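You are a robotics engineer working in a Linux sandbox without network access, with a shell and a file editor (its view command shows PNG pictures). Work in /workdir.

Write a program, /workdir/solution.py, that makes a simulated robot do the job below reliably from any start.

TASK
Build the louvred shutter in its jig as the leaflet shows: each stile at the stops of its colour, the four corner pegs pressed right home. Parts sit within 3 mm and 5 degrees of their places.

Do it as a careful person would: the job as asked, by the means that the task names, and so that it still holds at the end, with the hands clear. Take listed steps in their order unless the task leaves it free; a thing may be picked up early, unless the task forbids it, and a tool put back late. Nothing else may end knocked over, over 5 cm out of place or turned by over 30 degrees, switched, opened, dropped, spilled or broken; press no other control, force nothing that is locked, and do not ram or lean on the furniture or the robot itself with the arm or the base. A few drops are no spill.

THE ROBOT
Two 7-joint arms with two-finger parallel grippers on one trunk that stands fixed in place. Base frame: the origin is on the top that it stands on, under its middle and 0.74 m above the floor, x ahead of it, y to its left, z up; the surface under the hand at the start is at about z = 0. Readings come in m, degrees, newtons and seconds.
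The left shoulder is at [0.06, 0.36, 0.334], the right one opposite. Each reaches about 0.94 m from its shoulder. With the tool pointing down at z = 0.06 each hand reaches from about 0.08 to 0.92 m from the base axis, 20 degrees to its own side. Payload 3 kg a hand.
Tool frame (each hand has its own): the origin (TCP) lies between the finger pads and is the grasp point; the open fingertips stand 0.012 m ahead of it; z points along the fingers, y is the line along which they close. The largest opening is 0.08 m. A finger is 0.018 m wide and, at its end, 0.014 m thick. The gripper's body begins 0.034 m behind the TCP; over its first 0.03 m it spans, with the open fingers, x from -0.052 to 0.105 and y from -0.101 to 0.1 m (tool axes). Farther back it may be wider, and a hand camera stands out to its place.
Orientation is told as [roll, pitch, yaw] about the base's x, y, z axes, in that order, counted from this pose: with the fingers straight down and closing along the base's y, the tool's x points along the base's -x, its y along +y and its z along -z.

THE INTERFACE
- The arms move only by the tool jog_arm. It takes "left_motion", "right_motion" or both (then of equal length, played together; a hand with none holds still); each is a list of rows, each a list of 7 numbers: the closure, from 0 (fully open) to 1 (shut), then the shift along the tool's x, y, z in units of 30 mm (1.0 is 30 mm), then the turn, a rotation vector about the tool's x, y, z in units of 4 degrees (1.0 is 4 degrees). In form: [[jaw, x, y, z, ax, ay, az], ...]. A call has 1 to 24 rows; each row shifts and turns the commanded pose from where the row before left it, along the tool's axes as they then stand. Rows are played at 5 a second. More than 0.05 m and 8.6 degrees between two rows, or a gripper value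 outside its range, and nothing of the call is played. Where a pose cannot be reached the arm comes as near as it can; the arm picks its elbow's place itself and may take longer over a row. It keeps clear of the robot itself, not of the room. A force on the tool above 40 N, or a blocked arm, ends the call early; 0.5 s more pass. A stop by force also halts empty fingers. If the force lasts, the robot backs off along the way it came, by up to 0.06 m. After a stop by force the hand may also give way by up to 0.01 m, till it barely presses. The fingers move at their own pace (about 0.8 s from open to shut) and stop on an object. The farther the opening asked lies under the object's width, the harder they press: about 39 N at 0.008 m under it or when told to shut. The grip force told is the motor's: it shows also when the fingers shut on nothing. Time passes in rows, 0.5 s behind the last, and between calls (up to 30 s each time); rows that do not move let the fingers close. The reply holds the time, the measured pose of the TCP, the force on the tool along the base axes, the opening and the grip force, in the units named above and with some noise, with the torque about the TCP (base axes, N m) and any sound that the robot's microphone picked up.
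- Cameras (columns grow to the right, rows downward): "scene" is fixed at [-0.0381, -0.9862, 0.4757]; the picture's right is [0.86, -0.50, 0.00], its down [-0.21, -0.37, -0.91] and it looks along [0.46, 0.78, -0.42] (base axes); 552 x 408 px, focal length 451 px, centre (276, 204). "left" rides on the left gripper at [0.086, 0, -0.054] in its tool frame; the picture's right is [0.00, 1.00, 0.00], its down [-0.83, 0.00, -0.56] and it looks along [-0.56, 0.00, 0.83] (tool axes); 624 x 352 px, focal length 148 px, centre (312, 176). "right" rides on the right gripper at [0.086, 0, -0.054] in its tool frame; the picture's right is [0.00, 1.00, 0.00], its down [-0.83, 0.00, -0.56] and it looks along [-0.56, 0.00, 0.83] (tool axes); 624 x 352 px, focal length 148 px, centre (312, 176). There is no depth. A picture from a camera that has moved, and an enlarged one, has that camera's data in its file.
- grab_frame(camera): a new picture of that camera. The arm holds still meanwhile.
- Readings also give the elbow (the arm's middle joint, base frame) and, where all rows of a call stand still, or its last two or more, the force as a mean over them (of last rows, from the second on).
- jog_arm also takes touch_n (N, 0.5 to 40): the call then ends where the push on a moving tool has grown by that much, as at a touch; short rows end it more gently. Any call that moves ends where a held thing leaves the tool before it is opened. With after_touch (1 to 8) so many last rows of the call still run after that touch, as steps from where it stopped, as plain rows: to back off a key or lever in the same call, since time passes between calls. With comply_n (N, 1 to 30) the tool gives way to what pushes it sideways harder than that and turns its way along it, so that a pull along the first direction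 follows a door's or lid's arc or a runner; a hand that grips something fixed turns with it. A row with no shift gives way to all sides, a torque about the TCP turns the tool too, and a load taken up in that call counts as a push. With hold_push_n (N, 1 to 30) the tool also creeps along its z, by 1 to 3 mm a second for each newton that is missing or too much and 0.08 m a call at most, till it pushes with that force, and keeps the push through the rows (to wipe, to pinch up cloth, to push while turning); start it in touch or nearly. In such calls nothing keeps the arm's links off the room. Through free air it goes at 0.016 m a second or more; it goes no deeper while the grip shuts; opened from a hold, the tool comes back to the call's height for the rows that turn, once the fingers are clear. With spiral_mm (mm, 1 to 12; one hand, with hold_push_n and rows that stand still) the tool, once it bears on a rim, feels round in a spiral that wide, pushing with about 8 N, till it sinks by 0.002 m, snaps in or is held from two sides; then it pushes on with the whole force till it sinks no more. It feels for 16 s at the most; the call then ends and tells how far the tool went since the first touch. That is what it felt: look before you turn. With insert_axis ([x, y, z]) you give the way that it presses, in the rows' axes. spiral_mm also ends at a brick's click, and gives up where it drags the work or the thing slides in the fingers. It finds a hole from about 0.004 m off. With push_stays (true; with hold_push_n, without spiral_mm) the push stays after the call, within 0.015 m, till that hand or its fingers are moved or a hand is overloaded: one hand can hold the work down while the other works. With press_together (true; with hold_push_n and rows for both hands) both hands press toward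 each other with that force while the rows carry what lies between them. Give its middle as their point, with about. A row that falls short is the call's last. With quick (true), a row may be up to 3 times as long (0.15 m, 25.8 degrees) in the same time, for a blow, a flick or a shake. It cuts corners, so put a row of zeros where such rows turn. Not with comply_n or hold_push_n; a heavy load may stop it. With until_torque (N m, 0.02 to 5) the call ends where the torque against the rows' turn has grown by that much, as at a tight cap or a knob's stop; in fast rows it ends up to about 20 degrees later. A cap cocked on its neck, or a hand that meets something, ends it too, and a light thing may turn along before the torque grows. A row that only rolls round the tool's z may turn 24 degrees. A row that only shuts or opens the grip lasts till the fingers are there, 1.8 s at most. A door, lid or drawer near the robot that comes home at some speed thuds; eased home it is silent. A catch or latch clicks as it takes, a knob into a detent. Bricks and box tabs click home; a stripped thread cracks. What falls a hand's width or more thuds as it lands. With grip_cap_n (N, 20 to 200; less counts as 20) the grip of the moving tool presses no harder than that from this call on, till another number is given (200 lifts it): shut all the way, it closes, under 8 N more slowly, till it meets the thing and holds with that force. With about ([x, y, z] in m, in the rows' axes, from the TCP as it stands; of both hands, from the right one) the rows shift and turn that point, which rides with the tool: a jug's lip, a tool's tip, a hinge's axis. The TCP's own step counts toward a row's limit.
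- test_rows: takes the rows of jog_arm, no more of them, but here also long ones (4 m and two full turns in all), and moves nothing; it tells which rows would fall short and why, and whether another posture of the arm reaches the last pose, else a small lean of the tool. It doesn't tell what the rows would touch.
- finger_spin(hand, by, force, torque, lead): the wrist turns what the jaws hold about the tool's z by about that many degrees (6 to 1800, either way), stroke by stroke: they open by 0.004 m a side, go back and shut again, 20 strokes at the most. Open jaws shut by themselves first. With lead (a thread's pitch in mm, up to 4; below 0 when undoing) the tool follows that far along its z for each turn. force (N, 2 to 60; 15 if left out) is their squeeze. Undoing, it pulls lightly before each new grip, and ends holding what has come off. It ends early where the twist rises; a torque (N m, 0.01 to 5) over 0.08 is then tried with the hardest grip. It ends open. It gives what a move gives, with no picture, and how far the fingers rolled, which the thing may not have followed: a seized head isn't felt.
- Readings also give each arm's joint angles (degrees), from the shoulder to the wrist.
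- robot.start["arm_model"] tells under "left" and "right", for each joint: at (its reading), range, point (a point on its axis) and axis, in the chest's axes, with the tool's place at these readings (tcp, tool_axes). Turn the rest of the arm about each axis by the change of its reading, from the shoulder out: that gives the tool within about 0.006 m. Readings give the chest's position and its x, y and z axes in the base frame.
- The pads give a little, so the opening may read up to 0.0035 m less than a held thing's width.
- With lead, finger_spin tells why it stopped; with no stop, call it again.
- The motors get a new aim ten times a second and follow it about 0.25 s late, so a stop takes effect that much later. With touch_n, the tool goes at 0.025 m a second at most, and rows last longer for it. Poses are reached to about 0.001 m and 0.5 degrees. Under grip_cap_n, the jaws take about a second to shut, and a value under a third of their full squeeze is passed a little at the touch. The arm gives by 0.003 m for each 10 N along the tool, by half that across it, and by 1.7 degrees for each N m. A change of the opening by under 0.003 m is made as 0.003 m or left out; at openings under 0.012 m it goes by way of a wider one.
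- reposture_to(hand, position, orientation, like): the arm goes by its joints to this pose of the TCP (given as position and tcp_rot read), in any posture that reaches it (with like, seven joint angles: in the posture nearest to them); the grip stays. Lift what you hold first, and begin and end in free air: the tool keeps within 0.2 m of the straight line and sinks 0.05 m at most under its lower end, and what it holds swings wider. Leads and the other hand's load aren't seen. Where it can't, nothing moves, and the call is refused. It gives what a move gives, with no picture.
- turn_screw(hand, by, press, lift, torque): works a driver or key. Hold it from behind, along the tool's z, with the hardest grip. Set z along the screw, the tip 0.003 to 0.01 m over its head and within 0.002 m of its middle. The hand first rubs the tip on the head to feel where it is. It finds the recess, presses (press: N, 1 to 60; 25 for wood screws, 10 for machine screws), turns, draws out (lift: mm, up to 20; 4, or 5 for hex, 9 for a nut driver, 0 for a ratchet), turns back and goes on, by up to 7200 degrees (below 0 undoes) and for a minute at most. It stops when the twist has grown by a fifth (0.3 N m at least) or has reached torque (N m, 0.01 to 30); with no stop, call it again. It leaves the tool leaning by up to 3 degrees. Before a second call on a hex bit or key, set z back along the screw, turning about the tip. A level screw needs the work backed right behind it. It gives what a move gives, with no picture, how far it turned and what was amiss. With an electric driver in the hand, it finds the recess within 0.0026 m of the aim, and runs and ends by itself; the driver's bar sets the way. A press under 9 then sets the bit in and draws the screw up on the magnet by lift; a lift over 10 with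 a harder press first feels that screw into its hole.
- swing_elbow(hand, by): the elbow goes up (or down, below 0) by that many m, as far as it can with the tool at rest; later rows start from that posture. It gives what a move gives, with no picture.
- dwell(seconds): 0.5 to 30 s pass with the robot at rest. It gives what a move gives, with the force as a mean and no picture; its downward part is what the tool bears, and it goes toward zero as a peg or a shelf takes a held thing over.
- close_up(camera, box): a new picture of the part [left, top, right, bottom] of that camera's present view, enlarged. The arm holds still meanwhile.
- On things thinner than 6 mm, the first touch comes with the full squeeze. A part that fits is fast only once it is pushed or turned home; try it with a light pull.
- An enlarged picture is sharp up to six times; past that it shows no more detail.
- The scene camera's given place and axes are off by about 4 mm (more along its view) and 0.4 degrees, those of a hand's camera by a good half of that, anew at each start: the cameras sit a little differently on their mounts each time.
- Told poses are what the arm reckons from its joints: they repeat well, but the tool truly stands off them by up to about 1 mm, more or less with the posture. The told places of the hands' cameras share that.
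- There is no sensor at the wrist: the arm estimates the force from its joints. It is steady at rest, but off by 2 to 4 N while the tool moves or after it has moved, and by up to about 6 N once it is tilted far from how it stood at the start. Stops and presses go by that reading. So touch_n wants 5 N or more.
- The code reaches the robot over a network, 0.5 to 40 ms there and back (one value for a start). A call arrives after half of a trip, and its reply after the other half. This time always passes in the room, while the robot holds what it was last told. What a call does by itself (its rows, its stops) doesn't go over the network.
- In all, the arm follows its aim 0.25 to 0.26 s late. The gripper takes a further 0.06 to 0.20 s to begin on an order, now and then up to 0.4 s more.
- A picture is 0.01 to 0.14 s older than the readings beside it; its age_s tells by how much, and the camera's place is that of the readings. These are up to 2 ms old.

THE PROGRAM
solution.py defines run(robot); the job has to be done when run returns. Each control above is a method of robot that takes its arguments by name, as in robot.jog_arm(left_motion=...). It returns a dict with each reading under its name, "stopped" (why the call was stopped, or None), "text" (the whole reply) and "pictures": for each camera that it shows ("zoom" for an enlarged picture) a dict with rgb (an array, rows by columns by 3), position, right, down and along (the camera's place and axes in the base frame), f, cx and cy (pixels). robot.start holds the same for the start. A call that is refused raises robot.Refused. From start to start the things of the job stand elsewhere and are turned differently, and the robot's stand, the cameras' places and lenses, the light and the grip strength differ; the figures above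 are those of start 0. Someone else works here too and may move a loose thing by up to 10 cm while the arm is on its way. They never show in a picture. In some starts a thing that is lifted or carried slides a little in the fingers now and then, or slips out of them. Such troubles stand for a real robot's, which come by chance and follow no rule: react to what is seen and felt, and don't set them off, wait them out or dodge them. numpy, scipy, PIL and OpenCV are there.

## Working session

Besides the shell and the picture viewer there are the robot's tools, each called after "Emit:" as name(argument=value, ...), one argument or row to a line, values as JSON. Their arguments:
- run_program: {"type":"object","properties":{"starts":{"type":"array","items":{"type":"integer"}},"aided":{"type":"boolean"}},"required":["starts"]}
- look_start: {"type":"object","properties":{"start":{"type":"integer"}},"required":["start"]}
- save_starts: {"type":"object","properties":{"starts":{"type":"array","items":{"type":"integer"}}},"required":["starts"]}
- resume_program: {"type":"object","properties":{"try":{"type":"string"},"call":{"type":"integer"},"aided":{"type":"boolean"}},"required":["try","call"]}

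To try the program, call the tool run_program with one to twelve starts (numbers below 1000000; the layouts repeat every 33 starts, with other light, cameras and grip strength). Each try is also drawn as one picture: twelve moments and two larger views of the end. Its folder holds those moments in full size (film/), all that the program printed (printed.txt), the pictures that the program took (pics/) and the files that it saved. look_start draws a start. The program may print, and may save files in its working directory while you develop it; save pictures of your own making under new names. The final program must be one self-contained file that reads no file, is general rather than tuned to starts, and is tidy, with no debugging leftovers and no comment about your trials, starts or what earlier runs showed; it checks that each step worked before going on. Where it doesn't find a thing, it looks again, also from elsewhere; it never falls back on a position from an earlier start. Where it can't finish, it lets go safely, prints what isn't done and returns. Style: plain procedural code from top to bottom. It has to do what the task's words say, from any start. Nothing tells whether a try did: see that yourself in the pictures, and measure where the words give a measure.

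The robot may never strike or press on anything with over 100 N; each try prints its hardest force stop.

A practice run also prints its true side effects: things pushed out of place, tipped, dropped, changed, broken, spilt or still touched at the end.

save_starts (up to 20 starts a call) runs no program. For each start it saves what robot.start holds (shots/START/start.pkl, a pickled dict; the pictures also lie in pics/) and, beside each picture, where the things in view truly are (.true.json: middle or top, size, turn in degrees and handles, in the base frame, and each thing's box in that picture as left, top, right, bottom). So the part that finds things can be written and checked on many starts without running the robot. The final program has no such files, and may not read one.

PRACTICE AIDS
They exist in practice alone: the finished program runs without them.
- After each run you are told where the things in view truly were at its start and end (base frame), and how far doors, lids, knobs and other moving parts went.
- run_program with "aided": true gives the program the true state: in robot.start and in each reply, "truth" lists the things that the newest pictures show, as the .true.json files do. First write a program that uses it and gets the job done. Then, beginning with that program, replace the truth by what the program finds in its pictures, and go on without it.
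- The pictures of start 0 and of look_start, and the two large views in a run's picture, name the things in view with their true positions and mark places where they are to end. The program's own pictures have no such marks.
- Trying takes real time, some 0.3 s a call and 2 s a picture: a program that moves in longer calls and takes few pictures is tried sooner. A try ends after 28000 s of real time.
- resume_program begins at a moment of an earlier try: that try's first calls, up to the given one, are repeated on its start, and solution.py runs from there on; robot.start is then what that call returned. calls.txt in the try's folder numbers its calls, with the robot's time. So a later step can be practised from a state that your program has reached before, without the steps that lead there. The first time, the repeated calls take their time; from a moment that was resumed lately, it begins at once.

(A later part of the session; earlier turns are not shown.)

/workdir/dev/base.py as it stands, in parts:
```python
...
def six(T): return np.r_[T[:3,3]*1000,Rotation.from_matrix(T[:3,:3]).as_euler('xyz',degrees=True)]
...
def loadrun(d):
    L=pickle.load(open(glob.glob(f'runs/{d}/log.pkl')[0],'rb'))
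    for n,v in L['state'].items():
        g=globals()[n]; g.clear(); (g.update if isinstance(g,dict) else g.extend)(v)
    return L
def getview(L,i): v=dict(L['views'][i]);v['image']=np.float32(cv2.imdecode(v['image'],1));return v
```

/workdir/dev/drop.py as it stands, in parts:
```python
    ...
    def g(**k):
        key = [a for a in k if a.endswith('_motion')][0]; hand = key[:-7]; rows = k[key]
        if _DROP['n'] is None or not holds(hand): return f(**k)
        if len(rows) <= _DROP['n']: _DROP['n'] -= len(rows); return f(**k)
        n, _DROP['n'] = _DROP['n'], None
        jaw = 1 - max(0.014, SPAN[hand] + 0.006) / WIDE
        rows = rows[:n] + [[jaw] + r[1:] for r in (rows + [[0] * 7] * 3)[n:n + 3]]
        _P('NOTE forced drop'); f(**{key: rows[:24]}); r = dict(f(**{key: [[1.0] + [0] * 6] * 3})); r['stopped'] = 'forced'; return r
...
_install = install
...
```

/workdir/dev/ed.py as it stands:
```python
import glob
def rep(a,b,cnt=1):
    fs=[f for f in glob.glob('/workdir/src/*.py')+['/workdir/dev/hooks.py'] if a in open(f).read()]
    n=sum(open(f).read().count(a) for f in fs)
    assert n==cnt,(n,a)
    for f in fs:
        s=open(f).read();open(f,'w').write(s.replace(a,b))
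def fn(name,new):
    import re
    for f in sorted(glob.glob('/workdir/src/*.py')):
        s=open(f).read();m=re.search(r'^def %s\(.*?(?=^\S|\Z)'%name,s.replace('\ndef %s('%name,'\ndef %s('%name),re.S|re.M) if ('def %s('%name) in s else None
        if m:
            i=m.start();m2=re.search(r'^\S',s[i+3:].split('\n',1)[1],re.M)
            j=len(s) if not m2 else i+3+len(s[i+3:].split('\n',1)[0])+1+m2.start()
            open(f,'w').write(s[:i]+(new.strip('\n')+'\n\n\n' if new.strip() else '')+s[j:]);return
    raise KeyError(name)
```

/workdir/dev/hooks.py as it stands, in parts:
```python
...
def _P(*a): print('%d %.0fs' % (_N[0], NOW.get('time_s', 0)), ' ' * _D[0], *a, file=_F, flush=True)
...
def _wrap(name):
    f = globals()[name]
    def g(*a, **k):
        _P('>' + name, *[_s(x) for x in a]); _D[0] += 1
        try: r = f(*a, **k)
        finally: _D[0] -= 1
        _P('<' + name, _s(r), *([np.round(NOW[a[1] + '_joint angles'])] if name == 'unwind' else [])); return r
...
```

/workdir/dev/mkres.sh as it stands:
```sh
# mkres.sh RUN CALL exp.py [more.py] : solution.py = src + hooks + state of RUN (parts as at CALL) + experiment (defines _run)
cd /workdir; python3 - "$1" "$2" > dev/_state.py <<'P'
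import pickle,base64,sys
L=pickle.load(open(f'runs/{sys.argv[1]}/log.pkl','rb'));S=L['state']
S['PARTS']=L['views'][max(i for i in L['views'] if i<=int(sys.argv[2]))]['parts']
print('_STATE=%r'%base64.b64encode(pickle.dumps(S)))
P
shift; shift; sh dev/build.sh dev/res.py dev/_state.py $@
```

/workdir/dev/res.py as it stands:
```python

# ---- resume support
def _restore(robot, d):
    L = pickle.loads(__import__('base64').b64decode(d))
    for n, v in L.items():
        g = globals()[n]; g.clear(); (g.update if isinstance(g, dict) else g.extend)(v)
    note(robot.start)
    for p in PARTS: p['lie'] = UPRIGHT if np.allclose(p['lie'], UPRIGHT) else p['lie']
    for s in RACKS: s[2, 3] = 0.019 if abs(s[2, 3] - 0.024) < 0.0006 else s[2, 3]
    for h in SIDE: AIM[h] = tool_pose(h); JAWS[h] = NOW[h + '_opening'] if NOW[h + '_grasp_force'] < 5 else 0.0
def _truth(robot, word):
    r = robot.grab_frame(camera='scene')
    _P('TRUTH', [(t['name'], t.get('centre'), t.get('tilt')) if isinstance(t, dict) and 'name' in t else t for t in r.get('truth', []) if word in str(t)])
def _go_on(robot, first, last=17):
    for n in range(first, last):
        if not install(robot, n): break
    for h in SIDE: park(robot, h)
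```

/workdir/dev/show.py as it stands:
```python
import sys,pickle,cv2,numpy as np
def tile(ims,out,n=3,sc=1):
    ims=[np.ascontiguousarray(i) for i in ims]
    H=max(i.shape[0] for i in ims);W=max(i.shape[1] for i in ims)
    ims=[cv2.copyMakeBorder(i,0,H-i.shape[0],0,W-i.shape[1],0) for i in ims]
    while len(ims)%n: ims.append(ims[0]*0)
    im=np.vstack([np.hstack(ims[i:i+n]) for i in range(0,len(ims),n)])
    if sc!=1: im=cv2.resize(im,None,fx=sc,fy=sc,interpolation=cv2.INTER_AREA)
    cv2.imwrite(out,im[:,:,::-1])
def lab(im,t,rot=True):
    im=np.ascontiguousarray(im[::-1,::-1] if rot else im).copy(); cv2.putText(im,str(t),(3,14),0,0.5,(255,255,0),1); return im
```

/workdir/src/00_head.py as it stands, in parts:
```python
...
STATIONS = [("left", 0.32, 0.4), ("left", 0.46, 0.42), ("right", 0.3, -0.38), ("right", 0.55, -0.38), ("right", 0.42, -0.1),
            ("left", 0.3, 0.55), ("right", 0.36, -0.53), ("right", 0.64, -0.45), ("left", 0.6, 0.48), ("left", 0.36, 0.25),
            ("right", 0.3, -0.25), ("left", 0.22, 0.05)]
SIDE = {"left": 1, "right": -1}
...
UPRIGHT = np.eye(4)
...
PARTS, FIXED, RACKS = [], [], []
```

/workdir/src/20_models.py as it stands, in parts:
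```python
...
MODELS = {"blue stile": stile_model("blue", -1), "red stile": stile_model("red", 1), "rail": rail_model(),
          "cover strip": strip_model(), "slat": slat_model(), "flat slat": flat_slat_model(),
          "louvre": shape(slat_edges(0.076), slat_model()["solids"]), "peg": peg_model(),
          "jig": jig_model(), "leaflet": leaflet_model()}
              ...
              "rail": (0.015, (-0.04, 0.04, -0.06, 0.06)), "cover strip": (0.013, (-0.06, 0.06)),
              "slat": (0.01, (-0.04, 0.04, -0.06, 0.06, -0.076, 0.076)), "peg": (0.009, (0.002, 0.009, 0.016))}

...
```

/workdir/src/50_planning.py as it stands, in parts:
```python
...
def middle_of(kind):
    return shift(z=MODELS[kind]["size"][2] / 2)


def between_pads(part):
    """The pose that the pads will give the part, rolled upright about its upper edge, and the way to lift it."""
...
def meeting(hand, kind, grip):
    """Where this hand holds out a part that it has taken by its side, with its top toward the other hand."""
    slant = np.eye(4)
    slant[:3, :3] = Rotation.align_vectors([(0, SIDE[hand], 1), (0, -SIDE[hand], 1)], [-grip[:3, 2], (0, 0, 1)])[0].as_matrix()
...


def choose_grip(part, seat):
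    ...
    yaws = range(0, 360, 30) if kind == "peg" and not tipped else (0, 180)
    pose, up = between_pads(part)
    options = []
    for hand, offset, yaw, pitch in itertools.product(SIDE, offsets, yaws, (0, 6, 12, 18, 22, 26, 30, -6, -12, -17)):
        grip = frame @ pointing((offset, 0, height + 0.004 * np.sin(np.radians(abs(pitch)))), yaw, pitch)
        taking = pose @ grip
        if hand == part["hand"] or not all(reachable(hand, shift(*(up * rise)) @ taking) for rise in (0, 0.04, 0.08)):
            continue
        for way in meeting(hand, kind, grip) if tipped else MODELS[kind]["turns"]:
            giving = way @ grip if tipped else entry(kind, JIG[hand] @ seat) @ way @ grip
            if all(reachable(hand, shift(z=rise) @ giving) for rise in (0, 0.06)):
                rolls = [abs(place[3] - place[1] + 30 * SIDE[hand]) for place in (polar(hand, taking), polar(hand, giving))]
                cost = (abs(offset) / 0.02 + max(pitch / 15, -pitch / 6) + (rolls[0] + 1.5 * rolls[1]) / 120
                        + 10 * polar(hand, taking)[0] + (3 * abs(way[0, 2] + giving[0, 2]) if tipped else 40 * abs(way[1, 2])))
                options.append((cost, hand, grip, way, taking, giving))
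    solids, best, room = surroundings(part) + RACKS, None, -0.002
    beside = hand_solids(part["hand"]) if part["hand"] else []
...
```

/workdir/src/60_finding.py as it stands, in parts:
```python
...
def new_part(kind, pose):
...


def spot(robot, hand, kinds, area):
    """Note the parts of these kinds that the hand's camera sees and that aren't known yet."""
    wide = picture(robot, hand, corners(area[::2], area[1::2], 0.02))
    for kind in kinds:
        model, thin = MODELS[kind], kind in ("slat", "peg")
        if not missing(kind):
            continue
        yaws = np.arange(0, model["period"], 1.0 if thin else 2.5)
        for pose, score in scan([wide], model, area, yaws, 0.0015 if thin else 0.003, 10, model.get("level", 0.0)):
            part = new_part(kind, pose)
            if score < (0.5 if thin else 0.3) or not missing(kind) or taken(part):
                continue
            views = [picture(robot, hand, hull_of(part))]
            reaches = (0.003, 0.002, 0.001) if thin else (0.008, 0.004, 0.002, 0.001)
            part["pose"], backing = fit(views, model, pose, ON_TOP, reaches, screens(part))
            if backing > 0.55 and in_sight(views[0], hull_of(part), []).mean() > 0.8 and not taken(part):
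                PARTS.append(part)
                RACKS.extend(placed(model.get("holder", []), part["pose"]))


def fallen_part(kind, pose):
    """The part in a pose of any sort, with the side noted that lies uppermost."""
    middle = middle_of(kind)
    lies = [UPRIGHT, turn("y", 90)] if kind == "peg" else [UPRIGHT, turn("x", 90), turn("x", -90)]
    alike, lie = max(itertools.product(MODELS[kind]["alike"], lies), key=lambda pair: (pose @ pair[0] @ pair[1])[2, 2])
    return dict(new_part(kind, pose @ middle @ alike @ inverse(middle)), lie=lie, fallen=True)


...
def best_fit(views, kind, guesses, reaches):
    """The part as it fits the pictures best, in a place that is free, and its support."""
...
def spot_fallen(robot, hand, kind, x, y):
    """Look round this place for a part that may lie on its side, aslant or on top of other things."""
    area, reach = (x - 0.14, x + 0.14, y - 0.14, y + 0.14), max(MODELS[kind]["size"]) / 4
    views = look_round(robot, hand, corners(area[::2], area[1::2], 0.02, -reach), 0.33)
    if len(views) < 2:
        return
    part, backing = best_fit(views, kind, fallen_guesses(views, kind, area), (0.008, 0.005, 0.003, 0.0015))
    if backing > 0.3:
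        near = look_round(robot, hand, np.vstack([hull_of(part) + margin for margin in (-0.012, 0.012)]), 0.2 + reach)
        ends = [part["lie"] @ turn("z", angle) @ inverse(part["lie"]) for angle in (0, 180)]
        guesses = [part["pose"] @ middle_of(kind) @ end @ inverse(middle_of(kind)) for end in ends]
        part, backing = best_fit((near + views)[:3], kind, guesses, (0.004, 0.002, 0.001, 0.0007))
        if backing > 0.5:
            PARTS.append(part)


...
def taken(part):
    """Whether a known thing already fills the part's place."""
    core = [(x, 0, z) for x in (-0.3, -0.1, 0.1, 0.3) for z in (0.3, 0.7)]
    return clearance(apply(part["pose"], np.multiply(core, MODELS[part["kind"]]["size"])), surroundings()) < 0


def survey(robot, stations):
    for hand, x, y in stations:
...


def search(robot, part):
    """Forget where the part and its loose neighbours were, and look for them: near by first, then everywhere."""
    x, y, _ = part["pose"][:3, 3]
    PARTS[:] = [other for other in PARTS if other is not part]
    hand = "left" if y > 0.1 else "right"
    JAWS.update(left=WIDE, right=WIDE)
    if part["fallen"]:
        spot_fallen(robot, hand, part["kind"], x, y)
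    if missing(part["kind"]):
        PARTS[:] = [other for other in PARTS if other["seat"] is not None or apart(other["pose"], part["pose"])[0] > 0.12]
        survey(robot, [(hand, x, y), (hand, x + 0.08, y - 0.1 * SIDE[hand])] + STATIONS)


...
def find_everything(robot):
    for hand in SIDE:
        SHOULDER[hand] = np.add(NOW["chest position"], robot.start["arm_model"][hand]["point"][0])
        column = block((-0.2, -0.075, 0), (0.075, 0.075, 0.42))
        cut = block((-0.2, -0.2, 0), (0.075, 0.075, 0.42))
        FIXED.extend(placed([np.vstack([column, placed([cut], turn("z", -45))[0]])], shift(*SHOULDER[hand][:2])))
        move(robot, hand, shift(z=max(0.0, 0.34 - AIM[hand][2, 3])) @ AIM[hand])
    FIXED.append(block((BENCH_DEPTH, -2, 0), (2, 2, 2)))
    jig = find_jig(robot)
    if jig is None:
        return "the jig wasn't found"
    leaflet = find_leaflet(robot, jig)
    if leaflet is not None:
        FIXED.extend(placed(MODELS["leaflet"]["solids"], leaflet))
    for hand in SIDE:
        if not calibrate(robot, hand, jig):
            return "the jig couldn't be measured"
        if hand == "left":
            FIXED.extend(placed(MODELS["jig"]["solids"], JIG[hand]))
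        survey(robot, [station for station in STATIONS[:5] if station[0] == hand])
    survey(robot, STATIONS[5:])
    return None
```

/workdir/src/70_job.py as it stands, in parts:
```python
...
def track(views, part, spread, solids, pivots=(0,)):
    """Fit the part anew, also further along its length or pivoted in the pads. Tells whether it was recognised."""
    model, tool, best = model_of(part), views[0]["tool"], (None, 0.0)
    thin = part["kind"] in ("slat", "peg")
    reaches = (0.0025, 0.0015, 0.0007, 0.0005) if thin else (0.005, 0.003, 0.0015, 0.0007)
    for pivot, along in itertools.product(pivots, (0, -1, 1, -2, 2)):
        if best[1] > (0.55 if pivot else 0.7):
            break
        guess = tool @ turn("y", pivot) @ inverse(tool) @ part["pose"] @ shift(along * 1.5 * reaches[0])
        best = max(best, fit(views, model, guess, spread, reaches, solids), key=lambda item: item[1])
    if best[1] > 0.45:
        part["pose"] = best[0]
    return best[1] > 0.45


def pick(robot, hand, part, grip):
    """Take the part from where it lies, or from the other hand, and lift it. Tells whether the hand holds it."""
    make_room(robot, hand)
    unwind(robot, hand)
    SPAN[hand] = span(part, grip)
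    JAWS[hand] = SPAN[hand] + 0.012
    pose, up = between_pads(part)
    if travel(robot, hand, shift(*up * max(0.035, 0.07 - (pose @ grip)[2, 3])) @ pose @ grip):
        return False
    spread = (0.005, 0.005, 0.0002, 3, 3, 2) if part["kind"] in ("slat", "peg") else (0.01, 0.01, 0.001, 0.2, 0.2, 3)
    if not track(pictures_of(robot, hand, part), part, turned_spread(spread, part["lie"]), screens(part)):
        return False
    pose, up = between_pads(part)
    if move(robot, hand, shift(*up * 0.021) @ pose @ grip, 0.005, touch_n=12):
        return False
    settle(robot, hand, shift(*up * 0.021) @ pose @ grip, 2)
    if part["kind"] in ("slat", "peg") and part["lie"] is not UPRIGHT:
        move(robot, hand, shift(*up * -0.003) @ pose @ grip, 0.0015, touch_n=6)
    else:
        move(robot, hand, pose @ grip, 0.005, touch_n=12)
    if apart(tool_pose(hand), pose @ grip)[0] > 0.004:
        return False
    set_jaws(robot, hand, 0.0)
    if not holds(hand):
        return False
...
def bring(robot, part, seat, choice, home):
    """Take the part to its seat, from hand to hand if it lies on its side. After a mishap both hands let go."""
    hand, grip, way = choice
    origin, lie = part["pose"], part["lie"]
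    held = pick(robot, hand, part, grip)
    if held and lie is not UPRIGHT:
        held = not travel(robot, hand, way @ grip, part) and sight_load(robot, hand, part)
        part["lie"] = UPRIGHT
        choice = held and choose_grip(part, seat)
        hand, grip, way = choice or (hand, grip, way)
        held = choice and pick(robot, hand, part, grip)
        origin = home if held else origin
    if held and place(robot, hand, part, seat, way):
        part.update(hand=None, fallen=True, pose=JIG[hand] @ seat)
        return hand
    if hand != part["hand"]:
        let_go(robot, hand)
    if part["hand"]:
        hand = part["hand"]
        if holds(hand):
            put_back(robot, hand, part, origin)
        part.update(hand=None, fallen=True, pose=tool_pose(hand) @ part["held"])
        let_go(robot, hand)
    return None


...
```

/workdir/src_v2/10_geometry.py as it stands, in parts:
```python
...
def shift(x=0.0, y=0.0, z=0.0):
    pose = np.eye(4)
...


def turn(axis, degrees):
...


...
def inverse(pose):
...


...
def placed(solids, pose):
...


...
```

View /workdir/v/a.png

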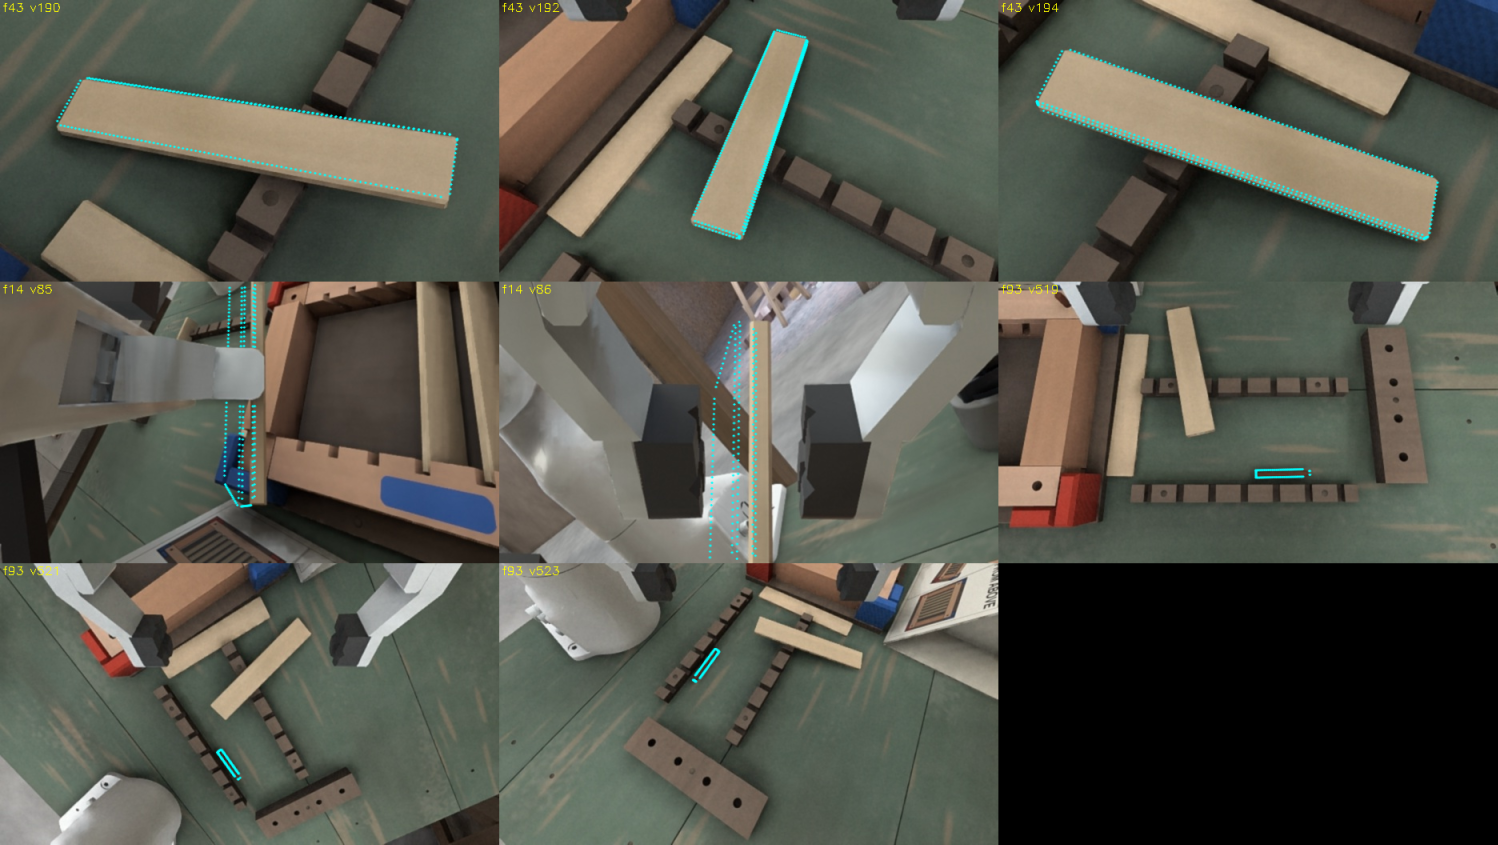

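```bash
cd /workdir && grep "play . [0-9]* \[[0-9.]* -\?[0-9]\?[0-9]\.[0-9] \(19\|2[0-9]\)[0-9]\..*q\[" runs/017_start20/out.txt | grep -v "o 79\|o 80" | sed 's/err.* o / o /' | cut -c1-150; cat > /tmp/e.py <<'P'
exec(open('dev/ed.py').read())
rep('for z in (0.3, 0.7)]','for z in (0.06, 0.5, 0.9)]')
rep('''                RACKS.extend(placed(model.get("holder", []), part["pose"]))
''','')
rep('''    survey(robot, STATIONS[5:])
''','''    survey(robot, STATIONS[5:])
    for part in PARTS:
        RACKS.extend(placed(MODELS[part["kind"]].get("holder", []), part["pose"]))
''')
rep('''    if part["fallen"]:
        spot_fallen''','''    if part["fallen"] or "holder" in MODELS[part["kind"]]:
        spot_fallen''')
rep('''        guesses = [part["pose"] @ middle_of(kind) @ end @ inverse(middle_of(kind)) for end in ends]
        part, backing = best_fit((near + views)[:3], kind, guesses, (0.004, 0.002, 0.001, 0.0007))''',
'''        guesses = [shift(z=z) @ pose @ middle_of(kind) @ end @ inverse(middle_of(kind))
                   for end in ends for pose in (part["pose"], between_pads(part)[0]) for z in (0, -0.003, 0.003)]
        part, backing = best_fit((near + views)[:4], kind, guesses, (0.003, 0.0015, 0.001, 0.0007))''')
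rep('''    spread = (0.005, 0.005, 0.0002, 3, 3, 2) if part["kind"] in ("slat", "peg") else (0.01, 0.01, 0.001, 0.2, 0.2, 3)
''','''    thin = part["kind"] in ("slat", "peg")
    spread = (0.005, 0.005, 0.0002, 3, 3, 2) if thin and not part["fallen"] else (0.01, 0.01, 0.0005, 0.2, 0.2, 3)
''')
rep('''    if part["kind"] in ("slat", "peg") and part["lie"] is not UPRIGHT:''','''    if thin and part["lie"] is not UPRIGHT:''')
rep('(0.01, (-0.04, 0.04, -0.06, 0.06, -0.076, 0.076)), "peg": (0.009, (0.002, 0.009, 0.016))','(0.01, (-0.045, 0.045, -0.06, 0.06, -0.076, 0.076)), "peg": (0.009, (0.011, 0.018))')
fn('meeting','''
def meetings(hand, kind, grip):
    """Poses in which this hand can hold out a part that it has taken by its side, with its top toward the other hand."""
    poses, slant = [], np.eye(4)
    for top in (1, -1) if MODELS[kind]["period"] == 180 else (1,):
        rotation, _ = Rotation.align_vectors([(0, SIDE[hand], 1), (0, -SIDE[hand], 1)], [-grip[:3, 2], (0, 0, top)])
        slant[:3, :3] = rotation.as_matrix()
        poses += [shift(0.38, 0, 0.2) @ turn("z", swing) @ turn("y", 20) @ slant @ inverse(middle_of(kind))
                  for swing in (0, -30, 30)]
    return poses
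''')
rep('in meeting(hand','in meetings(hand')
rep('''        part["lie"] = UPRIGHT
''','''        part.update(topmost(part["kind"], part["pose"], [UPRIGHT]))
''')
fn('fallen_part','''
def topmost(kind, pose, lies):
    """Of the poses that look alike and of these sides, the two that face upward most."""
    alike, lie = max(itertools.product(MODELS[kind]["alike"], lies), key=lambda pair: (pose @ pair[0] @ pair[1])[2, 2])
    return dict(pose=pose @ middle_of(kind) @ alike @ inverse(middle_of(kind)), lie=lie)


def fallen_part(kind, pose):
    lies = [UPRIGHT, turn("y", 90)] if kind == "peg" else [UPRIGHT, turn("x", 90), turn("x", -90)]
    return dict(new_part(kind, pose), fallen=True, **topmost(kind, pose, lies))
''')
rep('''    def g(*a, **k):
        _P('>' + name''','''    def g(*a, **k):
        if name == 'choose_grip' and not any(a[0] is p for p in PARTS): return f(*a, **k)
        _P('>' + name''')
P
python3 /tmp/e.py;  awk '$1>=525 && $1<=531' runs/017_start20/out.txt | cut -c1-170;  cat > /tmp/t.py <<'P'
exec(open('dev/base.py').read())
L=loadrun('017_start20')
def setstate(L,i):
    PARTS[:]=[dict(p,lie=UPRIGHT if np.allclose(p['lie'],UPRIGHT) else p['lie']) for p in L['views'][i]['parts']]
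for f,near in ((10,None),(19,None),(26,None),(42,None),(93,[i for i in L['views'] if 523<i<531])):
    ids,kind,_,_,_,solids,T=L['fits'][f];setstate(L,ids[0]);near=near or L['fits'][f+1][0]
    part=fallen_part(kind,T)
    ends = [part["lie"] @ turn("z", angle) @ inverse(part["lie"]) for angle in (0, 180)]
    guesses = [shift(z=z) @ pose @ middle_of(kind) @ end @ inverse(middle_of(kind)) for end in ends for pose in (part["pose"], between_pads(part)[0]) for z in (0, -0.003, 0.003)]
    p,b=best_fit([getview(L,i) for i in (near+ids)[:4]],kind,guesses,(0.003,0.0015,0.001,0.0007))
    print(f,near,six(T@middle_of(kind)).round(1),p and six(p['pose']@middle_of(kind)).round(1),b)
P
python3 /tmp/t.py
```

```text
78 771s   play r 42 [420.0 -7.1 193.0 -45.0 -20.0 180.0]  o 29.3   q[ -56   78   80  141  -55   34 -110]
84 784s    play l 33 [379.9 35.4 243.6 41.3 -8.0 -166.4]  o 18.3   q[ 107  -36  -75  162   -9    4 -127]
143 926s   play r 16 [344.8 -7.1 220.3 45.0 20.0 -0.0]  o 29.3   q[ 30  -7  10 150  76  47 -12]
146 931s    play l 19 [394.3 35.7 236.5 -49.5 28.0 -10.5]  o 17.9   q[ 15   1  12 139  62  67 -11]
298 1259s   play r 20 [381.7 -7.8 204.7 27.2 -41.6 71.1]  o 6.6   q[  31    0    6  145   74   48 -105]
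300 1271s    play l 18 [397.6 46.9 244.0 -23.3 -30.5 -77.6]  o 20.4   q[ 47  -7 -14 143  48  51 -85]
363 1405s   play r 23 [381.7 -7.8 204.7 27.2 -41.6 71.1]  o 6.9   q[  23    0   14  145   74   48 -104]
365 1411s    play l 18 [395.0 47.4 244.8 -51.6 59.1 1.0]  o 20.0   q[ 28   7  -8 137  68  83  11]
432 1549s   play r 24 [381.7 -7.8 204.7 27.2 -41.6 71.1]  o 6.6   q[  11    0   25  145   74   48 -104]
434 1560s    play l 18 [396.7 46.8 247.2 -55.7 61.5 -4.3]  o 20.0   q[  9   9  10 135  67  85  11]
471 1651s   play r 24 [381.7 -7.8 204.7 27.2 -41.6 71.1]  o 6.9   q[  10    0   27  145   74   48 -104]
473 1662s    play l 18 [396.6 48.0 245.1 -56.5 61.3 -5.2]  o 20.0   q[  8   9  10 136  67  86  10]
525 1775s     play r 35 [251.2 -429.7 111.7 0.0 50.0 -90.0] err (-0.6 0.3 -0.1 -0.1 0.1 -0.0) F [-0.6, 0.9, 0.5] o 79.5   q[-46  -5   0 168  38  62  13]
527 1779s     play r 16 [322.3 -357.2 111.7 0.0 50.0 0.0] err (0.4 -0.3 -0.1 -0.1 0.1 -0.0) F [0.4, -0.5, 0.7] o 79.5   q[-21  11  20 146  -3  74   3]
529 1783s     play r 16 [249.9 -286.2 111.7 0.0 50.0 90.0] err (0.3 -0.3 0.1 -0.1 -0.1 -0.1) F [1.8, -1.1, 0.8] o 79.5   q[  5  -6  43 168 -33  60 -16]
530 1783s     fit#94 BEST of 2 [526, 528, 530] <None,0.0000>
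530 1783s    <spot_fallen None
530 1783s    >survey  <<right,0.3243,-0.3183>,<right,0.4043,-0.2183>,<left,0.3200,0.4000>,<left,0.4600,0.4200>,<right,0.3000,-0.3800>,<right,0.5500,-0.3800>>
531 1787s     play r 17 [403.6 -317.7 306.7 0.0 34.0 0.0] err (-0.1 -0.3 0.2 0.1 0.2 0.0) F [-0.9, 1.2, 0.9] o 79.5   q[-18 -12  22 133   6  93   1]
10 [62, 64, 66] [ 365.  -235.4   21.4   94.    11.9    2.1] [ 364.5 -235.8   22.9   90.8   11.8    2.1] 0.7202797202797203
19 [110, 112, 114] [ 367.8 -232.9   20.7  -84.5   11.2    1.9] [ 367.1 -233.2   22.4  -88.9   11.5    2. ] 0.6433566433566433
26 [128, 130, 132] [ 367.9 -233.1   21.6   88.   -11.5 -178. ] [ 367.5 -233.1   22.1   89.2  -11.4 -178. ] 0.6923076923076923
42 [190, 192, 194] [ 374.4 -248.9   20.3   94.2   10.4   13.7] [ 374.3 -249.    21.2   93.    10.4   13.7] 0.5307692307692308
93 [526, 528, 530] [ 250.5 -357.9    5.7   20.9  -88.4 -109.8] [ 249.7 -357.7    4.5    8.4  -89.4  -96.5] 0.6571428571428571
```

```bash
cd /workdir && python3 - <<'P'
exec(open('dev/ed.py').read())
rep('''        if backing > 0.5:
            PARTS.append(part)''','''        if backing > 0.45:
            PARTS.append(part)''')
P
cat > dev/e1.py <<'P'
def _run(robot):
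    _restore(robot, _STATE); random.seed(5)
    search(robot, dict(new_part('slat', shift(0.355,-0.155,0.09)), fallen=True))
    PARTS[:] = [p for p in PARTS if p['kind'] != 'slat' or p['fallen']] + [dict(p, seat=99) for p in PARTS if p['kind'] == 'slat' and not p['fallen']]
    _install(robot, 7)
P
sh dev/mkres.sh 016_start20 407 dev/drop.py dev/e1.py
```

```text
(no output)
```

Emit:
resume_program(
  try="016_start20",
  call=405,
)

```text
start 20: the program ran to its end; ended at 1970 s after 530 calls; force stops 0; side effects: none; picture: runs/018_start20/film.png
truly, at the start (base frame, m): front shutter stile middle [0.378, 0.337, 0.018], turned -1.0 degrees; cover strip middle [0.364, 0.416, 0.005], turned 0.0 degrees; shutter rail middle [0.431, -0.316, 0.023], turned 5.0 degrees; back shutter stile middle [0.37, 0.275, 0.018], turned 0.0 degrees; cover strip middle [0.315, 0.495, 0.005], turned 8.0 degrees; shutter rail middle [0.577, -0.353, 0.023], turned 40.0 degrees; louvre slat middle [0.29, -0.213, 0.023], turned -90.0 degrees; louvre slat middle [0.29, -0.247, 0.023], turned -90.0 degrees; louvre slat middle [0.29, -0.281, 0.023], turned -90.0 degrees; louvre slat middle [0.29, -0.315, 0.023], turned -90.0 degrees; louvre slat middle [0.29, -0.349, 0.023], turned -90.0 degrees; louvre slat middle [0.29, -0.383, 0.023], turned -90.0 degrees; louvre slat middle [0.29, -0.417, 0.023], turned -90.0 degrees; corner peg middle [0.309, -0.485, 0.034], turned -90.0 degrees; corner peg middle [0.351, -0.485, 0.034], turned -90.0 degrees; corner peg middle [0.393, -0.485, 0.034], turned -90.0 degrees
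truly, at the end (base frame, m): front shutter stile middle [0.238, 0.03, 0.03], turned -90.0 degrees; cover strip middle [0.364, 0.416, 0.005], turned 0.0 degrees; shutter rail middle [0.335, 0.18, 0.035], turned 90.0 degrees; back shutter stile middle [0.432, 0.03, 0.03], turned -90.0 degrees; cover strip middle [0.315, 0.495, 0.005], turned 8.0 degrees; shutter rail middle [0.335, -0.12, 0.035], turned 90.0 degrees; louvre slat middle [0.336, 0.132, 0.032], turned -90.0 degrees; louvre slat middle [0.334, 0.1, 0.032], turned -90.0 degrees; louvre slat middle [0.334, 0.068, 0.032], turned -90.0 degrees; louvre slat middle [0.313, 0.011, 0.038], turned 0.0 degrees; louvre slat middle [0.29, -0.349, 0.023], turned -90.0 degrees; louvre slat middle [0.29, -0.383, 0.023], turned -90.0 degrees; louvre slat middle [0.29, -0.417, 0.023], turned -90.0 degrees; corner peg middle [0.267, -0.485, 0.034], turned -90.0 degrees; shutter leaflet middle [0.589, 0.025, 0.133], turned -94.0 degrees
```

```bash
cd /workdir && python3 dev/sum2.py 018 | cut -c1-700; grep -A12 ">slide" runs/018_start20/out.txt | grep -v "unwind\|spot\|search" | cut -c1-190 | head -24
```

```text
== runs/018_start20
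  [7]@14 choose_gripX@14 f2(297 -162 5 90 0 -1|1.00) f3(297 -162 6 91 0 -1|0.66) choose_gripX@40 f4(282 -162 5 90 0 -1|0.99) f5(282 -162 5 90 0 -1|0.73) choose_gripX@69 f6(268 -162 6 92 0 -1|0.99) f7(268 -161 5 91 0 -1|0.72) pickX@102 f13(268 -162 5 91 0 -1|0.99) f14(268 -161 5 91 0 -1|0.61) pickX@129 f20(269 -162 5 91 0 -1|0.99) f21(268 -161 6 91 0 -1|0.60) pickX@156 f23(269 -161 5 90 -0 -1|0.98) f24(268 -161 6 91 0 -1|0.60) choose_gripX@176 f25(240 -193 4 -86 -0 -1|0.99) f26(240 -193 5 -90 0 -1|0.64) p p sitsX@251 f48(|0.00) f123(|0.00) f123(|0.00) f123(316 26 57 57 -1 3|0.56) f124(318 -3 65 9 FAILED
14 635s   >slide  slat[335.3 -162.0 4.9 89.8 0.0 -1.2] [0.0 14.7 20.1 35.0 0.0 0.0]
15 669s    play r 20 [420.0 -520.0 320.0 0.0 15.0 0.0] err (-0.1 0.0 -0.9 0.1 -0.1 -0.0) F [-0.3, 1.6, 1.5] o 79.9   q[ -8 -18 -12 137  -9  75 -16]
16 672s     play l 10 [400.0 360.0 200.0 0.0 15.0 0.0] err (-0.1 -0.4 0.3 0.1 -0.2 -0.0) F [-0.1, 0.7, 1.0] o 79.8   
18 679s    play l 23 [335.0 -180.1 80.8 0.0 15.0 -91.2] err (0.9 -0.0 -0.5 -0.1 -0.2 0.3) F [-0.3, -0.8, 0.3] o 0.0   q[ 43  40  24 102 -26  58 -10]
21 682s    settled (0.3 0.1 0.7 -0.3 0.2 -0.2)
22 687s    play l 26 [335.0 -180.1 14.8 0.0 15.0 -91.2] err (0.5 -0.7 4.4 -0.3 0.2 -0.1) F [0.5, -1.4, 2.1] o 0.0 {'touch_n': 6} stopped in row 24 (left hand): TOUCH 
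23 693s    play l 14 [227.0 -177.9 15.7 0.0 15.0 -91.2] err (1.2 -0.8 3.7 -0.1 -0.1 -0.0) F [4.0, -0.4, 11.3] o 0.0 {'touch_n': 25}  
24 696s    play l 12 [227.0 -177.9 75.7 0.0 15.0 -91.2] err (-0.4 0.2 -0.4 0.1 -0.0 -0.0) F [-2.0, -1.6, 0.2] o 0.0   
--
40 739s   >slide  slat[297.1 -161.7 5.6 91.0 0.1 -0.9] [0.0 14.7 20.1 35.0 0.0 0.0]
41 773s     play r 14 [400.0 -360.0 200.0 0.0 15.0 0.0] err (0.0 0.3 -1.2 0.1 -0.2 -0.0) F [-0.8, 1.6, 1.6] o 79.9   
43 776s    play r 10 [420.0 -520.0 320.0 0.0 15.0 0.0] err (-0.4 -0.4 -0.1 0.0 0.1 0.0) F [-0.9, 0.1, 0.9] o 79.9   
45 783s    play l 29 [296.8 -179.8 81.2 0.0 15.0 -90.9] err (-0.4 0.5 -0.7 0.3 0.1 0.4) F [0.1, -1.2, 1.1] o 0.0   q[ 45  38  25 105 -26  57  -6]
48 786s    settled (0.1 -0.3 0.2 -0.1 -0.2 -0.2)
49 792s    play l 26 [296.8 -179.8 15.2 0.0 15.0 -90.9] err (0.3 0.3 4.3 -0.1 -0.2 -0.2) F [0.0, -0.9, 0.6] o 0.0 {'touch_n': 6} stopped in row 24 (left hand): TOUCH 
50 796s    play l 11 [224.8 -178.6 16.0 0.0 15.0 -90.9] err (1.1 -2.0 3.2 0.1 -0.0 0.3) F [2.1, -2.7, 7.9] o 0.0 {'touch_n': 25}  
51 799s    play l 12 [224.8 -178.6 76.0 0.0 15.0 -90.9] err (0.3 -0.9 -0.3 0.3 0.1 0.4) F [-0.5, -0.3, 0.2] o 0.0   
--
69 849s   >slide  slat[281.6 -162.0 5.3 90.5 0.1 -1.0] [0.0 14.7 20.1 35.0 0.0 0.0]
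70 883s    play r 17 [420.0 -520.0 320.0 0.0 15.0 0.0] err (-0.5 -0.4 -0.1 0.1 0.1 -0.0) F [-1.1, 2.8, 1.8] o 79.9   q[-11 -18 -10 137  -8  75 -17]
72 890s    play l 29 [281.3 -180.1 81.1 0.0 15.0 -91.0] err (0.8 -1.7 -0.0 0.4 0.1 0.1) F [-1.5, 0.4, 0.9] o 0.0   q[ 46  38  26 106 -25  57  -5]
75 894s    settled (-0.4 0.3 -0.0 -0.3 0.2 0.1)
76 899s    play l 26 [281.3 -180.1 15.1 0.0 15.0 -91.0] err (-0.9 -0.8 4.4 -0.3 0.2 0.1) F [-0.5, -1.8, 1.4] o 0.0 {'touch_n': 6} stopped in row 23 (left hand): TOUCH 
77 903s    play l 10 [221.3 -179.1 16.0 0.0 15.0 -91.0] err (2.5 -0.6 3.4 -0.0 -0.1 0.1) F [3.2, -0.5, 11.4] o 0.0 {'touch_n': 25}  
```

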